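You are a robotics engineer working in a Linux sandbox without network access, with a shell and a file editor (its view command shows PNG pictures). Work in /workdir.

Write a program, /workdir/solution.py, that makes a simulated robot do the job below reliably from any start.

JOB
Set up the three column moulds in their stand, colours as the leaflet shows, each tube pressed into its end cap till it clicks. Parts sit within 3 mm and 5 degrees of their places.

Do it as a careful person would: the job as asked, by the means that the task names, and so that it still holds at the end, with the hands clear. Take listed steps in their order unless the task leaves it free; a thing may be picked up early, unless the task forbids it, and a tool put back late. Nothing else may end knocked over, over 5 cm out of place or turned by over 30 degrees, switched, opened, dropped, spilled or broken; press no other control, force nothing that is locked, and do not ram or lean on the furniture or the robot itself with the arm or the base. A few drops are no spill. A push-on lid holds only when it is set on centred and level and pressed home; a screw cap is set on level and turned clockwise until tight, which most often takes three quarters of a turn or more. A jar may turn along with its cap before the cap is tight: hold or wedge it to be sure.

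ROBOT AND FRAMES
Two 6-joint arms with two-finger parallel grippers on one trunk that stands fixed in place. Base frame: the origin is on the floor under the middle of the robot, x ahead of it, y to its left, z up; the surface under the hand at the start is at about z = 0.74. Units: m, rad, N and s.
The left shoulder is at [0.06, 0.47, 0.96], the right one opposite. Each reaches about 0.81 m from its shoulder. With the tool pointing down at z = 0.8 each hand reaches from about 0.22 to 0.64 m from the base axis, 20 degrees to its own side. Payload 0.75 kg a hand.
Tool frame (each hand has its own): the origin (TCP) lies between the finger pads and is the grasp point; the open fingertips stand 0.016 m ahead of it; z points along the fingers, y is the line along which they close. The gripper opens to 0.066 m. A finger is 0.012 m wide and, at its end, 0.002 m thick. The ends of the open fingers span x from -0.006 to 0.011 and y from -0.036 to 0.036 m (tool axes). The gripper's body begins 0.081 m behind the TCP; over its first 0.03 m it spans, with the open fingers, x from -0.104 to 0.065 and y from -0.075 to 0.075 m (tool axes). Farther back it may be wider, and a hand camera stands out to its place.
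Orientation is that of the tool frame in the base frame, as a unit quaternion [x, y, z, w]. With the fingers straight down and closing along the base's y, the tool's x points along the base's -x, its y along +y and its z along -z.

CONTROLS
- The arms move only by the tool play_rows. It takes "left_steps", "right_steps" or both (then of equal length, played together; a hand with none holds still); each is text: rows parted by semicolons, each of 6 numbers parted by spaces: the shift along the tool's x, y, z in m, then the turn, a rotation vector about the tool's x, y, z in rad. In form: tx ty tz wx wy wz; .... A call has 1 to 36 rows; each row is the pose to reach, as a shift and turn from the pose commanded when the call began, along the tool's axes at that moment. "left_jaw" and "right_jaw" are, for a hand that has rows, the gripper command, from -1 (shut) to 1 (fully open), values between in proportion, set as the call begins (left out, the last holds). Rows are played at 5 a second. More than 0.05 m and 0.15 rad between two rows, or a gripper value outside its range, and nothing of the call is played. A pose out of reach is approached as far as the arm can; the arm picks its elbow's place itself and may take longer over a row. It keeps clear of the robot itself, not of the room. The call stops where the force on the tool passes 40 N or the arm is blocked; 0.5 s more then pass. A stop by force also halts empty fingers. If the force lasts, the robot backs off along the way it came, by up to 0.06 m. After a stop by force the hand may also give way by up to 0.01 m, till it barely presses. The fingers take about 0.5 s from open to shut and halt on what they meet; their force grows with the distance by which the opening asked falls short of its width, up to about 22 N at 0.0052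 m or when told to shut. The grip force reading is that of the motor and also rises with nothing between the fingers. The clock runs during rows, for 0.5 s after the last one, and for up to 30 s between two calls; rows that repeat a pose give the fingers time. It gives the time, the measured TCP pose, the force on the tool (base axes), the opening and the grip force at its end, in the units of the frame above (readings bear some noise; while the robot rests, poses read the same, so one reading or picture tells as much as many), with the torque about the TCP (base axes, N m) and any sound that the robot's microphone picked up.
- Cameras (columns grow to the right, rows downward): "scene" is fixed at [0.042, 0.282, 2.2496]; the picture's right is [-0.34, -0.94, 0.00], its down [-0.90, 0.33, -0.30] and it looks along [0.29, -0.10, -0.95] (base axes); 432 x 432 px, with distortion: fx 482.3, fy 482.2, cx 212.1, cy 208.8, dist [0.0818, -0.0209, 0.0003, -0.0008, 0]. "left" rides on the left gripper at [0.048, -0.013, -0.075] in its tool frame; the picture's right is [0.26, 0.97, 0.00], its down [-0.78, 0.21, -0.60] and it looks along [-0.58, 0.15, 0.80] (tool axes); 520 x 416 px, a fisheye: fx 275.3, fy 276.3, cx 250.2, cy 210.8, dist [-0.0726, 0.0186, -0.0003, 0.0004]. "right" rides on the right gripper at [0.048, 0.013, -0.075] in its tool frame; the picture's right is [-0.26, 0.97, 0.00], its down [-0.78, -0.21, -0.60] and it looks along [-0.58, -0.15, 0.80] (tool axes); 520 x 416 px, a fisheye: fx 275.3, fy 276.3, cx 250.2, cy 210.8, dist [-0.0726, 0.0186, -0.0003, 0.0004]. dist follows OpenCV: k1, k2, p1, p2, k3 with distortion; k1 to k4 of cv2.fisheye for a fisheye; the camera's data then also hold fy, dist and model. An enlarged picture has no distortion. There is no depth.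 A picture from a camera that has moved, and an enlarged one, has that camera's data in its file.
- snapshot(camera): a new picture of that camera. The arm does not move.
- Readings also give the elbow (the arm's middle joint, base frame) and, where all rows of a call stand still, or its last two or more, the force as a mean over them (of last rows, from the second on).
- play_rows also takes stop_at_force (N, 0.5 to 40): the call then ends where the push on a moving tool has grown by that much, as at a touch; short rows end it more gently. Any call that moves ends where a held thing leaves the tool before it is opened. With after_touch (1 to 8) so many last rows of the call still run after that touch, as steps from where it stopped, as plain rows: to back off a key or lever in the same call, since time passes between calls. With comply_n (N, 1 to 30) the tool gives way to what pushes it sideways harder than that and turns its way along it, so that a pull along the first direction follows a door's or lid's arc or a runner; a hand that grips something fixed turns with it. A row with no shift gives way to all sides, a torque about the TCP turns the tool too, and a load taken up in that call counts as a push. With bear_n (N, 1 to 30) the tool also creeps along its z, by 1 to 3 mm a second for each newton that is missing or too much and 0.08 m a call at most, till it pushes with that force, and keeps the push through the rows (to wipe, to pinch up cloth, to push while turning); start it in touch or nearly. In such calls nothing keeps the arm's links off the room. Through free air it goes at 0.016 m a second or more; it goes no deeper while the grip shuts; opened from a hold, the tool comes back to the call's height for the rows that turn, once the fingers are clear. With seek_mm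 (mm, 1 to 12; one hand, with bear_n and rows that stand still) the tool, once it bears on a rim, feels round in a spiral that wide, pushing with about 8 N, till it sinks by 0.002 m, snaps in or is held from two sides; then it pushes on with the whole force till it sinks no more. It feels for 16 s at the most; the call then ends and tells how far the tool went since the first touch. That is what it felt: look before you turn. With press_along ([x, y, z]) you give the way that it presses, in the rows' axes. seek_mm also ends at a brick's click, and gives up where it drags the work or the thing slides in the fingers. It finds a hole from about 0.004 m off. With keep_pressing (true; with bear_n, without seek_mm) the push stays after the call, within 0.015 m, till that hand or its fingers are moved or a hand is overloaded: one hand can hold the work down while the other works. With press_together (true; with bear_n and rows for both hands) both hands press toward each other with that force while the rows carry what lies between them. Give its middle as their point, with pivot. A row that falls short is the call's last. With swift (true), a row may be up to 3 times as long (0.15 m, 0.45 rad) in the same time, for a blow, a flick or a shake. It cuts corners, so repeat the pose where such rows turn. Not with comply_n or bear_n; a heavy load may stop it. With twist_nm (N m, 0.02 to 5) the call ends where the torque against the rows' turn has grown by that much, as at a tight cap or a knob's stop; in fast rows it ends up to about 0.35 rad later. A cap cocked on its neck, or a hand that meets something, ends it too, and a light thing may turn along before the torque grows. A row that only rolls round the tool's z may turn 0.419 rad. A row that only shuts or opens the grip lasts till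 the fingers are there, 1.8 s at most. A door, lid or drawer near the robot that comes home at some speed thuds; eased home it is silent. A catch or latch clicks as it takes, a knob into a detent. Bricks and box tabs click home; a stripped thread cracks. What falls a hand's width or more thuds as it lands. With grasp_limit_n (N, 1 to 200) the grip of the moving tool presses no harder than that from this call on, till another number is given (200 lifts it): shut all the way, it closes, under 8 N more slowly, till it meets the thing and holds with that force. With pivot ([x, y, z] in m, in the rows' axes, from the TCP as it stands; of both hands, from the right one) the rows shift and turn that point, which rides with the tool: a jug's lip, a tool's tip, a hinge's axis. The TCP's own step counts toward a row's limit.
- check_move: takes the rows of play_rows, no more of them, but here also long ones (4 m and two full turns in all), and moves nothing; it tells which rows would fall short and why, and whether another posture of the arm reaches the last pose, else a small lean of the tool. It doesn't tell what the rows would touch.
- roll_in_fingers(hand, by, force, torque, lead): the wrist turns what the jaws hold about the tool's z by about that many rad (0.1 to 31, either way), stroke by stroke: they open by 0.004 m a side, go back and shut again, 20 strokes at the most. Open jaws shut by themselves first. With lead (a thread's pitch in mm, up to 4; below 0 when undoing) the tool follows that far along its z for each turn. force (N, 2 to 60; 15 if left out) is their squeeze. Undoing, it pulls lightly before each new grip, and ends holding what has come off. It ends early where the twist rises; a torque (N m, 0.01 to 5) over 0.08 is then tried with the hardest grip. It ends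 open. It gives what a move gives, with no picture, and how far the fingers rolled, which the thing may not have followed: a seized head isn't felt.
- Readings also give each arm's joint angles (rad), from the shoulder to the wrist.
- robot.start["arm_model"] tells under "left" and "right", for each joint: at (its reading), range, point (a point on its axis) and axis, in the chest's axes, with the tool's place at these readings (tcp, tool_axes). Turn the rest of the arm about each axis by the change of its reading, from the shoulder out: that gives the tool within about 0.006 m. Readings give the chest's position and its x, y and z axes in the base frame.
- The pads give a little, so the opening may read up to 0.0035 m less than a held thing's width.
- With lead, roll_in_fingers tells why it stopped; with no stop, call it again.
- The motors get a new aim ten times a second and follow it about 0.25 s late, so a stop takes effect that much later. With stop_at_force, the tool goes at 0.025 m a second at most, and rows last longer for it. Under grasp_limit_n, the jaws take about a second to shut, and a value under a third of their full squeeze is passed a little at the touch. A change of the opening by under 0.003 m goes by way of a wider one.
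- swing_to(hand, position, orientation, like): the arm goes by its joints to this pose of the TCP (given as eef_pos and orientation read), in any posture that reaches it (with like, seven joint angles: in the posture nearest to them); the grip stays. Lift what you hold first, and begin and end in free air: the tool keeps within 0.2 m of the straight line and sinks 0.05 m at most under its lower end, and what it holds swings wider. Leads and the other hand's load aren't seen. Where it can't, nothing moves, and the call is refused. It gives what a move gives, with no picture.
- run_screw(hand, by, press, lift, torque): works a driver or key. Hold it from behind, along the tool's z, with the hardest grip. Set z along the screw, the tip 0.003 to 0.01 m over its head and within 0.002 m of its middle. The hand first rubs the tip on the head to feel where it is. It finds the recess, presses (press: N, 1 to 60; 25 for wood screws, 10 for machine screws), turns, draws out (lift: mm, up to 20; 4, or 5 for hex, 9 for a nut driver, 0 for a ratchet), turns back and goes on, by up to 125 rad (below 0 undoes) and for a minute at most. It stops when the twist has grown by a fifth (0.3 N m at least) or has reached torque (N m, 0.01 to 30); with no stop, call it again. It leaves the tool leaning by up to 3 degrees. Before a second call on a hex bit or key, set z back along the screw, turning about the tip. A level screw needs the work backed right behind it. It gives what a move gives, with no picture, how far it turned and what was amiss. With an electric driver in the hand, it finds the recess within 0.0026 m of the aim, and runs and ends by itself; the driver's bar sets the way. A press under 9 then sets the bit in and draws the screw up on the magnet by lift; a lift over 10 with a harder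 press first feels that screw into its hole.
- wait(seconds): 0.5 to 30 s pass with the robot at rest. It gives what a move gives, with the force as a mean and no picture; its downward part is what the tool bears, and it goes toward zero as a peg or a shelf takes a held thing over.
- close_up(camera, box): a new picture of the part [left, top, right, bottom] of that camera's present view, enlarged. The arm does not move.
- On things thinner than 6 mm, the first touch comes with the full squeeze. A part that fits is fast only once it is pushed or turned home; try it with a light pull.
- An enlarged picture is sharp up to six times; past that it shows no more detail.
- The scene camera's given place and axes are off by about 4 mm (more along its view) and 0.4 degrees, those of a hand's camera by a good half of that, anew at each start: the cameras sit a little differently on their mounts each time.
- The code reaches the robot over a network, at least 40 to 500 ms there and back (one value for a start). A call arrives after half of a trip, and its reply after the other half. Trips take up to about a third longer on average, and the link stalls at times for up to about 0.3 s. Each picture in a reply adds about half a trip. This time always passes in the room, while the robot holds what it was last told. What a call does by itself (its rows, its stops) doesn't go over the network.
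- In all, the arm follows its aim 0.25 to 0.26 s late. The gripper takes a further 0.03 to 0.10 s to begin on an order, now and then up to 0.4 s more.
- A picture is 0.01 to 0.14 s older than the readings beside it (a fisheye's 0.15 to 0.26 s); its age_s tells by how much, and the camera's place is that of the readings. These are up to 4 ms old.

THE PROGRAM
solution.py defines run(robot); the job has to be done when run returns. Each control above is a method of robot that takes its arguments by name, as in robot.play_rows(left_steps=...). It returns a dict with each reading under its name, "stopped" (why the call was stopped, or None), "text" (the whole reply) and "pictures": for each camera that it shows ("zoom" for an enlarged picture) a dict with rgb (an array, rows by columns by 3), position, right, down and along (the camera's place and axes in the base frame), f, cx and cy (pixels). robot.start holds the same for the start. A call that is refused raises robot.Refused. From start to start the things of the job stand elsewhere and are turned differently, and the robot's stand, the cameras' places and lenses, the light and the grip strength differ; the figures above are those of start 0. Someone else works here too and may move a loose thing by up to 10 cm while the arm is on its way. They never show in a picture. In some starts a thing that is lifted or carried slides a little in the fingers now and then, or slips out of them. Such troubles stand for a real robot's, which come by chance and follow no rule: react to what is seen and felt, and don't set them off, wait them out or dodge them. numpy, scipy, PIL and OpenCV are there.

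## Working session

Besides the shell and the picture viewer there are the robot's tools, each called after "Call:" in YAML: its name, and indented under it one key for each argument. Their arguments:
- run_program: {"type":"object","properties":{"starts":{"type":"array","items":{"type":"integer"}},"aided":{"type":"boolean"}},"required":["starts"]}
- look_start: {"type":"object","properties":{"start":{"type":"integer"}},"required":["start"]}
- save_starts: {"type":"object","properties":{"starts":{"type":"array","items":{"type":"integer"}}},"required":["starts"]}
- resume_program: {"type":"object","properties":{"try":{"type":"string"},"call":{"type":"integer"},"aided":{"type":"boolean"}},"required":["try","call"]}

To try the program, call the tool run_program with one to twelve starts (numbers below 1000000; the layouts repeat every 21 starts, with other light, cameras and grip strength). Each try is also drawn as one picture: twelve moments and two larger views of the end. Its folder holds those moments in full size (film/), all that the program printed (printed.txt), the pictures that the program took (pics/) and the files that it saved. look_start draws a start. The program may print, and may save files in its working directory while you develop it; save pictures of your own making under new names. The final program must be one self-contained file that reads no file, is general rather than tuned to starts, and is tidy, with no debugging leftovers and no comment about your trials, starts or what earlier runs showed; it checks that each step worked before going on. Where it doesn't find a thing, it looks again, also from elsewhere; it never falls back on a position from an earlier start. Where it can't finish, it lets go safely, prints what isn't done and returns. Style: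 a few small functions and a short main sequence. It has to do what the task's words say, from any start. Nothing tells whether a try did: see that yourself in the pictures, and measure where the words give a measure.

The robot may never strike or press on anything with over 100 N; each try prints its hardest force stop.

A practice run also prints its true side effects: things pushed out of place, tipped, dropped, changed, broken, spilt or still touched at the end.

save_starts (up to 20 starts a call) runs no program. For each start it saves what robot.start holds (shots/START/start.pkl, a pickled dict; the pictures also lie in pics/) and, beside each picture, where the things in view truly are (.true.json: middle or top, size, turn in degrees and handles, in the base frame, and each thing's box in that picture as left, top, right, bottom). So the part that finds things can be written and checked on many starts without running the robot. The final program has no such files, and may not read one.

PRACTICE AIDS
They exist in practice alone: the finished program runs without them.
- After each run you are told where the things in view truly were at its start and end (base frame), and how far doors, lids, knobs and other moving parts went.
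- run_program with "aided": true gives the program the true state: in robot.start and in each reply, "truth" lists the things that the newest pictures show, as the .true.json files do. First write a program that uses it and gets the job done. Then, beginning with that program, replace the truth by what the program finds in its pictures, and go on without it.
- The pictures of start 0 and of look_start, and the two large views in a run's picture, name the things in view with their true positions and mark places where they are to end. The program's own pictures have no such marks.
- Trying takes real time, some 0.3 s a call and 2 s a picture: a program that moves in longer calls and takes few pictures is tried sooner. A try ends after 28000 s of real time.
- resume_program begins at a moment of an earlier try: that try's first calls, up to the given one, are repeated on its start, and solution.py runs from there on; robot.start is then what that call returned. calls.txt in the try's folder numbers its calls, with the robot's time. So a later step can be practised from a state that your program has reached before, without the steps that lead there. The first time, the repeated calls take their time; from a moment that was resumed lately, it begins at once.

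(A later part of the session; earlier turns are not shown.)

View /tmp/m.png

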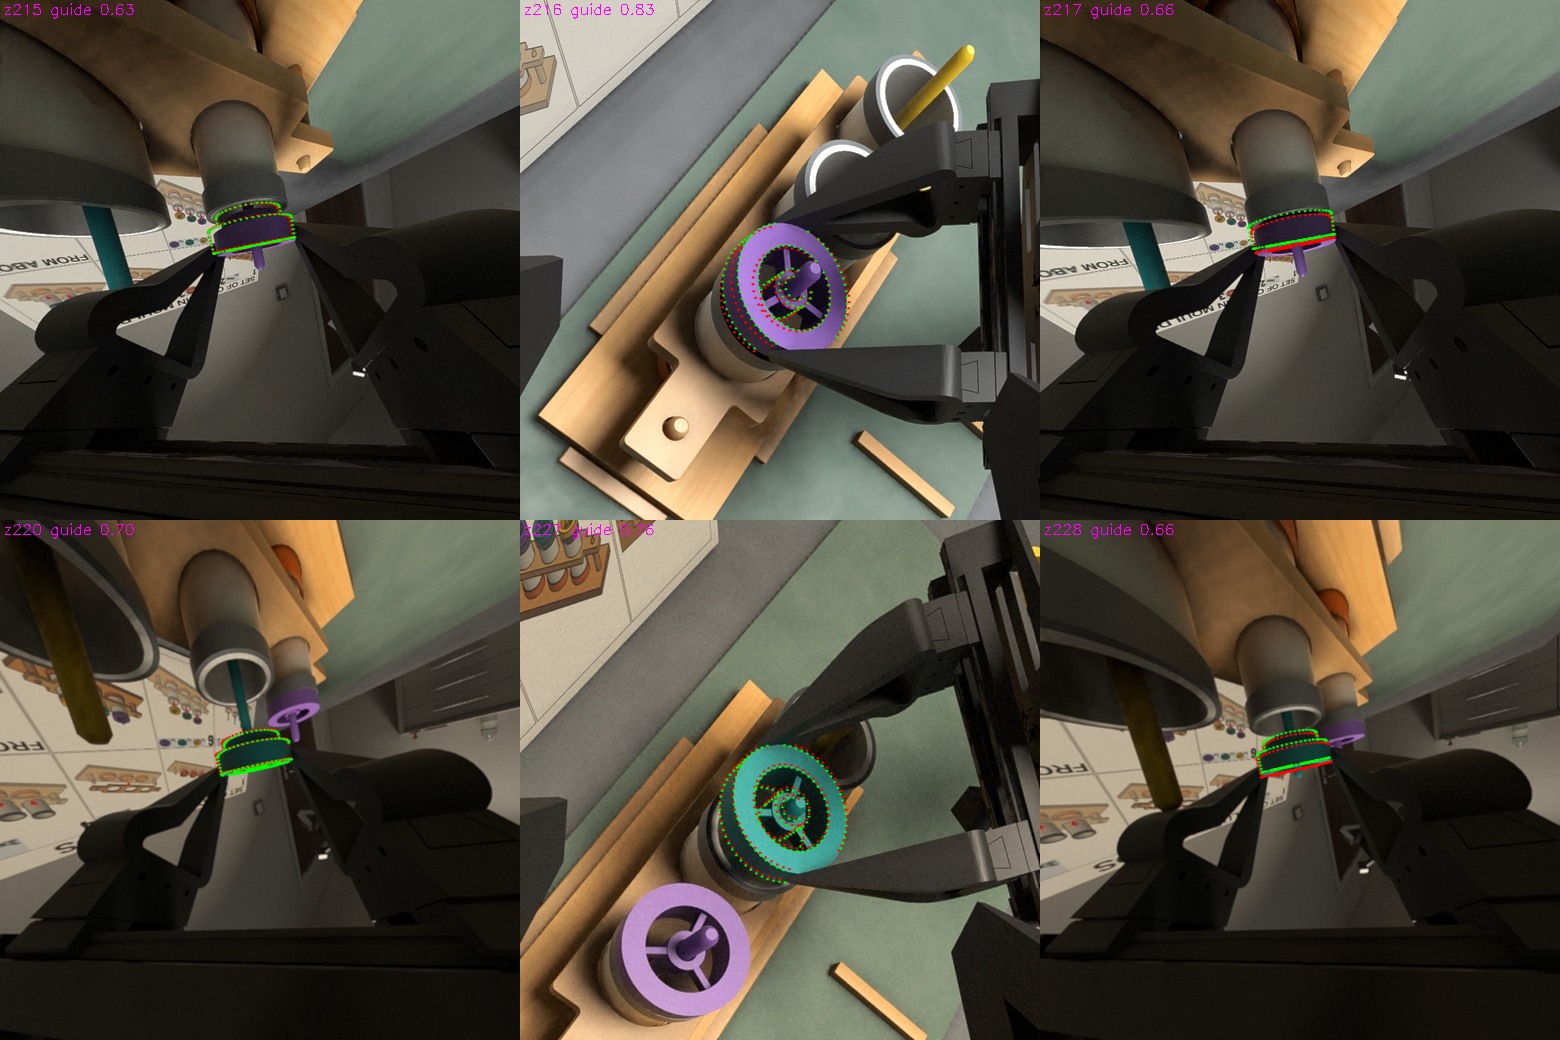

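```bash
cd /workdir && wc -l src/*.py && cat src/a_geom.py src/b_vision.py
```

```text
  207 src/a_geom.py
  170 src/b_vision.py
  182 src/c_arm.py
  155 src/d_bench.py
  211 src/e_plan.py
  219 src/f_job.py
  109 src/z_dev.py
 1253 total
"""Sets up the three column moulds: end caps, yoke, tubes, rods and rod guides, in the leaflet's order.

Things are found by fitting the edges of their shapes to enlarged pictures. One hand carries a part while the
other hand's camera watches it into its place. Shapes are given in mm, everything else in m and rad.
"""
from collections import namedtuple
from dataclasses import dataclass, replace
from itertools import product

import cv2
import numpy as np
from numpy.linalg import inv, norm
from scipy.spatial import cKDTree
from scipy.spatial.transform import Rotation

MM = 0.001
X, Y, Z = np.eye(3)
TABLE_Z, BOARD_Z = 0.740, 0.749

# A solid is a round (size: radius) or square (size: half sides) slab with round holes (y, radius) down to floor.
Solid = namedtuple("Solid", "z0 z1 size holes floor y rims", defaults=((), -1, 0, None))
Wire = namedtuple("Wire", "start end")
PITCH = 72
SHAPES = {
    "stand": [Solid(0, 18, (55, 155), [(k * PITCH, 29.05) for k in (-1, 0, 1)], 10.5),
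              *(Solid(*size, y=y) for y in (-135, 135) for size in ((18, 68, 9), (68, 86, 5), (88, 89, 3.5)))],
    "yoke": [Solid(0, 12, (34, 106), [(k * PITCH, 25.8) for k in (-1, 0, 1)]),
             *(Solid(0, 12, (16, 24.5), [(k * 135, 5.6)], y=k * 130.5) for k in (-1, 1))],
    "cap": [Solid(0, 24, 28.4, [(0, 26.4)], 2.7)],
    "tube": [Solid(0, 110, 25, [(0, 21.9)]), Solid(98, 110, 27.5)],
    "rod": [Solid(0, 4, 21, [(0, 18.55)]), Solid(4, 146, 4), Solid(149, 150, 2.2)],
    "guide": [Solid(8, 21, 27.5, [(0, 18.05)], rims=[21]), Solid(0, 8, 21.3, [(0, 18.05)], rims=[0]), Solid(6, 21, 8.2, [(0, 5)])],
    "leaflet": [Solid(-4, 0, (148.5, 210))],
    "board": [Solid(-9, 0, (150, 425))],
    "battens": [Solid(0, 16, (46, 4), y=y) for y in (-36, 36)],
    "finger": [Solid(z, z + 19, (8 + 0.37 * (5 - z), 3 + 0.2 * (5 - z)), y=2.5 + 0.2 * (5 - z)) for z in (-2, -21, -40, -59)],
    "palm": [Solid(-100, -70, (24, 77)), Solid(-140, -95, (112, 26)), Solid(-240, -95, (42, 36))],
    "fingers": [Wire((a[0], k * a[1], a[2]), (b[0], k * b[1], b[2])) for k in (-1, 1) for a, b in (
        ((-22.2, 38.7, -45), (-0.8, 33, 15.8)), ((-0.8, 33, 15.8), (9, 33.3, 16.6)), ((9, 33.3, 16.6), (16.7, 50.4, -22)))],
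}
HEIGHT = {"stand": 18, "yoke": 12, "cap": 24, "tube": 110, "rod": 150, "guide": 21, "leaflet": 0, "fingers": 0}
ROUND = ("cap", "tube", "rod", "guide")


class Setback(Exception):
    """A step did not work out."""


@dataclass(eq=False)
class Thing:
    kind: str
    colour: str
    pose: np.ndarray = None
    slot: int = None
    riders: tuple = ()  # things that move with it, with poses in its frame

    def __str__(self):
        return f"{self.colour} {self.kind}"

    def at(self, pose):
        return replace(self, pose=pose)

    @property
    def middle(self):
        return apply(self.pose, Z * HEIGHT[self.kind] * MM / 2)


# ---------------------------------------------------------------- geometry

def unit(v):
    return v / np.maximum(norm(v, axis=-1, keepdims=True), 1e-12)


def shift(v):
    v = np.asarray(v, float)
    pose = np.tile(np.eye(4), v.shape[:-1] + (1, 1))
    pose[..., :3, 3] = v
    return pose


def turn(axis, angle=1.0):
    v = np.multiply.outer(angle, axis)
    pose = shift(0 * v)
    pose[..., :3, :3] = Rotation.from_rotvec(v.reshape(-1, 3)).as_matrix().reshape(v.shape + (3,))
    return pose


def apply(pose, points):
    return points @ np.swapaxes(pose[..., :3, :3], -1, -2) + (pose[..., None, :3, 3] if pose.ndim > 2 else pose[:3, 3])


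def motion(step, pivot):
    """The transform that shifts by step[:3] and turns by step[3:] about the pivot."""
    return shift(pivot + step[:3]) @ turn(step[3:]) @ shift(-pivot)


def difference(a, b):
    """The shift and turn that take pose b to pose a."""
    turned = Rotation.from_matrix(a[..., :3, :3] @ np.swapaxes(b[..., :3, :3], -1, -2))
    return np.concatenate([a[..., :3, 3] - b[..., :3, 3], turned.as_rotvec()], -1)


def offset(a, b, spin=0):
    """Like difference, for things that look the same after half a turn about their axis or, without spin, any turn."""
    if not spin:
        return np.r_[a[:3, 3] - b[:3, 3], np.cross(b[:3, 2], a[:3, 2])]
    return min(difference(a, b), difference(a @ turn(Z, np.pi), b), key=norm)


def tilt(pose):
    return np.arccos(np.clip(pose[2, 2], -1, 1))


def line_points(a, b, step):
    a, b = np.array(a, float), np.array(b, float)
    n = int(norm(b - a) / step)
    return np.linspace(a, b, n + 2)[1:-1], np.tile(unit(b - a), (n, 1))


def ring_points(centre, radius):
    t = np.linspace(0, 2 * np.pi, int(max(8, 2.2 * radius)), endpoint=False)[:, None]
    return centre + radius * (np.cos(t) * X + np.sin(t) * Y), np.cos(t) * Y - np.sin(t) * X


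def solid_edges(s, eye):
    """Yields points and tangents along the edges and outlines of a solid, as seen from the eye."""
    if isinstance(s, Wire):
        yield line_points(s.start, s.end, 1.5)
        return
    foot, top = np.array([[0, s.y, s.z0], [0, s.y, s.z1]], float)
    for (y, radius), z in product(s.holes, s.rims or (s.z1, max(s.z0, s.floor))):
        yield ring_points((0, y, z), radius)
    if not np.isscalar(s.size):
        corners = top + np.array([[1, 1, 0], [1, -1, 0], [-1, -1, 0], [-1, 1, 0]]) * (*s.size, 0)
        yield from (line_points(corners[k - 1], corners[k], 5) for k in range(4))
        return
    side = unit(np.cross(Z, eye - top))
    near = min(1, s.size / norm((eye - top)[:2]))
    yield ring_points(foot, s.size)
    yield ring_points(top, s.size)
    for k in (-1, 1):
        out = s.size * (near * np.cross(side, Z) + k * np.sqrt(1 - near ** 2) * side)
        yield line_points(foot + out, top + out, 3)


def hidden(thing, points, eye, skin=0.25):
    """Which of the points the thing hides from the eye."""
    p = apply(inv(thing.pose), points) / MM
    ray = apply(inv(thing.pose), eye) / MM - p + 1e-9
    out = np.zeros(len(p), bool)
    for s in (s for s in SHAPES[thing.kind] if isinstance(s, Solid)):
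        w, l = np.broadcast_to(s.size, 2) - skin
        t = (np.array([[[-w, s.y - l, s.z0 + skin]], [[w, s.y + l, s.z1 - skin]]]) - p) / ray
        enter, leave = t.min(0).max(1).clip(0), t.max(0).min(1).clip(None, 1)
        if np.isscalar(s.size):
            q, flat = p[:, :2] - (0, s.y), (ray[:, :2] ** 2).sum(1)
            mid = -(q * ray[:, :2]).sum(1) / flat
            half = np.sqrt((mid ** 2 - ((q * q).sum(1) - w * w) / flat).clip(0))
            enter, leave = np.maximum(enter, mid - half), np.minimum(leave, mid + half)
        hit, ends = leave > enter, p + np.stack([enter, leave])[..., None] * ray
        for y, radius in s.holes:
            hit &= ~((np.hypot(ends[..., 0], ends[..., 1] - y) < radius + skin) & (ends[..., 2] > s.floor - skin)).all(0)
        out |= hit
    return out


def visible(things, points, eye):
    """Which of the points none of the things hides from the eye."""
    seen = np.ones(len(points), bool)
    for thing in things:
        seen[seen] = ~hidden(thing, points[seen], eye)
    return seen


def distance(things, points):
    """How far each point is from the nearest of the things; holes count as filled."""
    out = np.full(points.shape[:-1], 1000.0)
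    for thing in things:
        x, y, z = np.moveaxis(apply(inv(thing.pose), points) / MM, -1, 0)
        for s in SHAPES[thing.kind]:
            beside = np.hypot(x, y - s.y) - s.size if np.isscalar(s.size) else np.maximum(abs(x) - s.size[0], abs(y - s.y) - s.size[1])
            over = np.maximum(s.z0 - z, z - s.z1)
            out = np.minimum(out, np.maximum(np.maximum(beside, over), 0.707 * (beside + over)))
    return out * MM


def block(xs, ys, zs, step=14):
    """Points on the faces of a box."""
    axes = [np.linspace(a, b, int(np.ceil((b - a) / step)) + 1) for a, b in (xs, ys, zs)]
    return np.array([p for p in product(*axes) if any(v in limits for v, limits in zip(p, (xs, ys, zs)))])


def surface(thing):
    """Points spread over the thing."""
    points = []
    for s in SHAPES[thing.kind]:
        if np.isscalar(s.size):
            points += [ring_points((0, s.y, z), s.size)[0][::4] for z in np.linspace(s.z0, s.z1, (s.z1 - s.z0) // 15 + 2)]
        else:
            points.append(block((-s.size[0], s.size[0]), (s.y - s.size[1], s.y + s.size[1]), (s.z0, s.z1), 24))
    return apply(thing.pose, np.vstack(points) * MM)


def extent(kind):
    """The radius of the ball that a thing fills."""
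    thing = Thing(kind, "", np.eye(4))
    return norm(surface(thing) - thing.middle, axis=1).max()


# ---------------------------------------------------------------- pictures

# Hue in degrees (from, to), least saturation, and the saturation up to which a glaring pixel counts anyway.
COLOURS = {"orange": (5, 35, 0.35, 0), "yellow": (40, 72, 0.35, 0.35), "teal": (165, 205, 0.3, 0),
           "purple": (245, 310, 0.17, 0), "wooden": (22, 62, 0.25, 0.25), "white": (0, 0, 1, 0.25)}
Fit = namedtuple("Fit", "pose share count doubt", defaults=[0, None])


class View:
    """A picture with the pose of its camera."""

    def __init__(self, picture, pose=None):
        self.lens, self.rgb, self.pose = picture, picture["rgb"], pose
        self.tones = 16 * np.sqrt(self.rgb.astype(np.float32))
        self.size = np.array(self.rgb.shape[1::-1])
        if pose is None:
            axes = np.c_[picture["right"], picture["down"], picture["along"]]
            self.pose = shift(picture["position"]) @ turn(Rotation.from_matrix(axes).as_rotvec())

    @property
    def eye(self):
        return self.pose[:3, 3]

    def project(self, points):
        lens, p = self.lens, (points - self.eye) @ self.pose[:3, :3]
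        r = np.arctan2(norm(p[..., :2], axis=-1), p[..., 2])
        if lens.get("model") != "fisheye":
            r = np.tan(r.clip(0, 1.5))
        k = lens.get("dist", (0, 0))
        r = r * (1 + k[0] * r ** 2 + k[1] * r ** 4)
        return unit(p[..., :2]) * r[..., None] * (lens["f"], lens.get("fy", lens["f"])) + (lens["cx"], lens["cy"])

    def slopes(self, points):
        """How the points' pixels change with their places."""
        return np.stack([(self.project(points + 1e-5 * e) - self.project(points)) / 1e-5 for e in (X, Y, Z)], -1)

    def on_level(self, pixels, z):
        """Where the pixels of an enlarged picture meet the level z."""
        flat = (np.asarray(pixels, float) - (self.lens["cx"], self.lens["cy"])) / self.lens["f"]
        rays = flat @ self.pose[:3, :2].T + self.pose[:3, 2]
        return self.eye + rays * (z - self.eye[2]) / rays[..., 2:]

    def mask(self, colour):
        rgb = self.rgb.astype(np.float32) + 1
        dull = rgb[rgb.min(2) > 0.72 * rgb.max(2)]
        cast = np.median(dull / dull.mean(1, keepdims=True), axis=0) ** 0.7 if len(dull) else 1
        hue, sat, value = cv2.split(cv2.cvtColor(rgb / cast, cv2.COLOR_RGB2HSV))
        low, high, vivid, pale = COLOURS[colour]
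        glaring = self.rgb.max(2) > 1.25 * cv2.medianBlur(self.rgb.max(2), 255)
        return np.uint8((hue > low) & (hue < high) & (sat > vivid) & (value > 25) | glaring & (sat < pale))

    def outline(self, thing, screens=()):
        """The thing's visible edge points, their pixels and the edges' normals in the picture."""
        pieces, points, ahead = [thing, *(rider.at(thing.pose @ rider.pose) for rider in thing.riders)], [], []
        for piece in pieces:
            eye = apply(inv(piece.pose), self.eye) / MM
            p, d = map(np.vstack, zip(*(edge for s in SHAPES[piece.kind] for edge in solid_edges(s, eye))))
            points.append(apply(piece.pose, p * MM))
            ahead.append(apply(piece.pose, (p + 0.1 * d) * MM))
        points, ahead = np.vstack(points), np.vstack(ahead)
        pixels = self.project(points)
        keep = ((pixels > 4) & (pixels < self.size - 5)).all(1)
        keep[keep] = visible((*pieces, *screens), points[keep], self.eye)
        return points[keep], pixels[keep], unit(self.project(ahead[keep]) - pixels[keep])[:, ::-1] * (-1, 1)

    def edges(self, pixels, normals, reach):
        """How far along each normal the likeliest edge lies, and its weight (0 where there is none)."""
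        steps = np.arange(-np.ceil(reach) - 2, np.ceil(reach) + 2.1, 0.5)
        grid, along = pixels[:, None] + steps[:, None] * normals[:, None], normals[:, None, ::-1] * (1, -1)
        a, b, c = (cv2.remap(self.tones, np.float32(grid + k * along), None, cv2.INTER_CUBIC, borderMode=cv2.BORDER_REPLICATE)
                   for k in (-1.5, 0, 1.5))
        profile, steps = (a + b + c) / 3, steps[3:-3]
        slope = norm(profile[:, 4:] - profile[:, :-4], axis=2)
        left, mid, right = slope[:, :-2], slope[:, 1:-1], slope[:, 2:]
        peak = (mid >= left) & (mid > right) & (mid > 7) & (norm(a - c, axis=2)[:, 3:-3] < 0.68 * mid)
        weight = peak * mid / (mid + 20)
        gap = peak * (steps + 0.25 * (left - right) / np.minimum(left + right - 2 * mid, -1e-6))
        best = np.arange(len(pixels)), (weight * np.exp(-0.5 * (steps / (0.6 * reach)) ** 2)).argmax(1)
        return gap[best], weight[best]


def refine(view, thing, slack, screens, expected, reaches=(8, 8, 5, 5, 3, 3, 2, 1.5)):
    """Moves the thing till its edges meet the picture's; it may stray by about slack from the expected pose."""
    pose, prior = thing.pose, np.diag(1 / np.square(slack))
    for reach in reaches:
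        points, pixels, normals = view.outline(thing.at(pose), screens)
        if len(points) < 12:
            return Fit(thing.pose, 0)
        gap, weight = view.edges(pixels, normals, reach)
        good = (weight > 0) & (abs(gap) < 0.9)
        weight = weight / (1 + (gap / (0.35 * reach)) ** 2)
        pull = np.einsum("ni,nij->nj", normals, view.slopes(points))
        jacobian = np.c_[pull, np.cross(points - pose[:3, 3], pull)]
        spin = np.r_[0, 0, 0, pose[:3, 2]] * 1000 * (thing.kind in ROUND)
        doubt = inv(prior + np.outer(spin, spin) + jacobian.T * weight @ jacobian)
        pose = motion(doubt @ (prior @ difference(expected, pose) + jacobian.T * weight @ gap), pose[:3, 3]) @ pose
    return Fit(pose, good.mean(), good.sum() - 0.5 * (~good).sum(), doubt)


def match(view, thing, poses, spread, screens=(), mask=None, grain=0.0012):
    """Slides the thing's outline at each pose over the picture, by up to spread; gives (score, pose), best first."""
    if not poses:
        return []
    zoom = view.lens["f"] / ((thing.at(poses[0]).middle - view.eye) @ view.pose[:3, 2])
    scale = min(1, 1 / (abs(zoom) * grain))
    small = cv2.GaussianBlur(cv2.resize(view.tones, None, fx=scale, fy=scale, interpolation=cv2.INTER_AREA), (0, 0), 0.6)
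    gx, gy = cv2.Sobel(small, -1, 1, 0) / 4, cv2.Sobel(small, -1, 0, 1) / 4
    field = np.dstack([(gx * gx - gy * gy).sum(2), (2 * gx * gy).sum(2)]) / ((gx * gx + gy * gy).sum(2, keepdims=True) + 400)
    if mask is not None:
        field *= cv2.dilate(cv2.resize(mask, field.shape[1::-1]), np.ones((3, 3)))[..., None]
    r = int(spread * abs(zoom) * scale) + 1
    field, found = np.pad(field, ((r, r + 2), (r, r + 2), (0, 0))), []
    for pose in poses:
        points, pixels, n = view.outline(thing.at(pose), screens)
        if len(points) < 12:
            found.append((0, pose))
            continue
        cells = ((pixels + 0.5) * scale).astype(int)
        (u, v), (w, h) = cells.min(0), np.ptp(cells, axis=0) + 1
        template = np.zeros((h, w, 2), np.float32)
        np.add.at(template, (cells[:, 1] - v, cells[:, 0] - u), np.c_[n[:, 0] ** 2 - n[:, 1] ** 2, 2 * n[:, 0] * n[:, 1]])
        _, score, _, at = cv2.minMaxLoc(cv2.matchTemplate(field[v:v + h + 2 * r, u:u + w + 2 * r], template, cv2.TM_CCORR))
        gap = np.linalg.pinv(view.slopes(points.mean(0))) @ (np.array(at) - r) / scale
        found.append((score / (len(points) + 20), shift(gap) @ pose))
    return sorted(found, key=lambda f: -f[0])


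def locate(view, thing, slack, spread, screens=(), variants=(np.zeros(6),), tries=3):
    """The best fit of the thing within spread of its pose; variants are other shifts and turns to start from."""
    starts = match(view, thing, [motion(v, thing.middle) @ thing.pose for v in variants], spread, screens)[:tries]
    fits = [refine(view, thing.at(pose), slack, screens, thing.pose) for pose in (thing.pose, *(p for _, p in starts))]
    best = max(fits, key=lambda fit: fit.count)
    DEV.fit(view, thing, best, screens)  #DEV
    return best


def triangulate(views, thing, *search):
    """The pose of the thing that agrees best with all the views that show it; None if none does."""
    weights, steps = [], []
    for view in views:
        fit, depth = locate(view, thing, *search), np.r_[0.004 * (thing.middle - view.eye), 0, 0, 0]
        DEV.say("  view", view.lens.get("number"), thing, fit, offset(fit.pose, thing.pose), fit.share and np.sqrt(np.diag(fit.doubt)))  #DEV
        if fit.share > 0.5:
            weights.append(inv(2 * fit.doubt + np.outer(depth, depth) + np.diag(loose(0.0003, 0.002) ** 2)))
            steps.append(weights[-1] @ difference(fit.pose, thing.pose))
    return motion(np.linalg.solve(sum(weights), sum(steps)), thing.pose[:3, 3]) @ thing.pose if weights else None


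def loose(metres, radians, height=None):
    return np.array([metres, metres, height or metres, radians, radians, radians])


def depths_and_rolls(view, thing, depth, roll):
    sight = thing.middle - view.eye
    return [np.r_[sight * d, unit(sight) * a] for d in np.arange(-depth, depth + 0.001, 0.03) for a in np.arange(-roll, roll + 0.001, 0.02)]


def leans(*angles):
    return [np.zeros(6)] + [np.r_[0, 0, 0, a * np.cos(t), a * np.sin(t), 0] for a in angles for t in np.arange(8) * np.pi / 4]


def close_up(robot, camera, pose, centre, radius):
    """An enlarged view of the ball round the centre, from the camera at that pose."""
    whole = View(robot.start["pictures"][camera], pose)
    half = max(whole.size[0] / 12, whole.lens["f"] * np.arctan2(radius, norm(centre - whole.eye)))
    middle = whole.project(centre).clip(30, whole.size - 30)
    box = np.r_[(middle - half).clip(0), np.minimum(middle + half, whole.size)].astype(int)
    return View(robot.close_up(camera=camera, box=box.tolist())["pictures"]["zoom"], pose)
```

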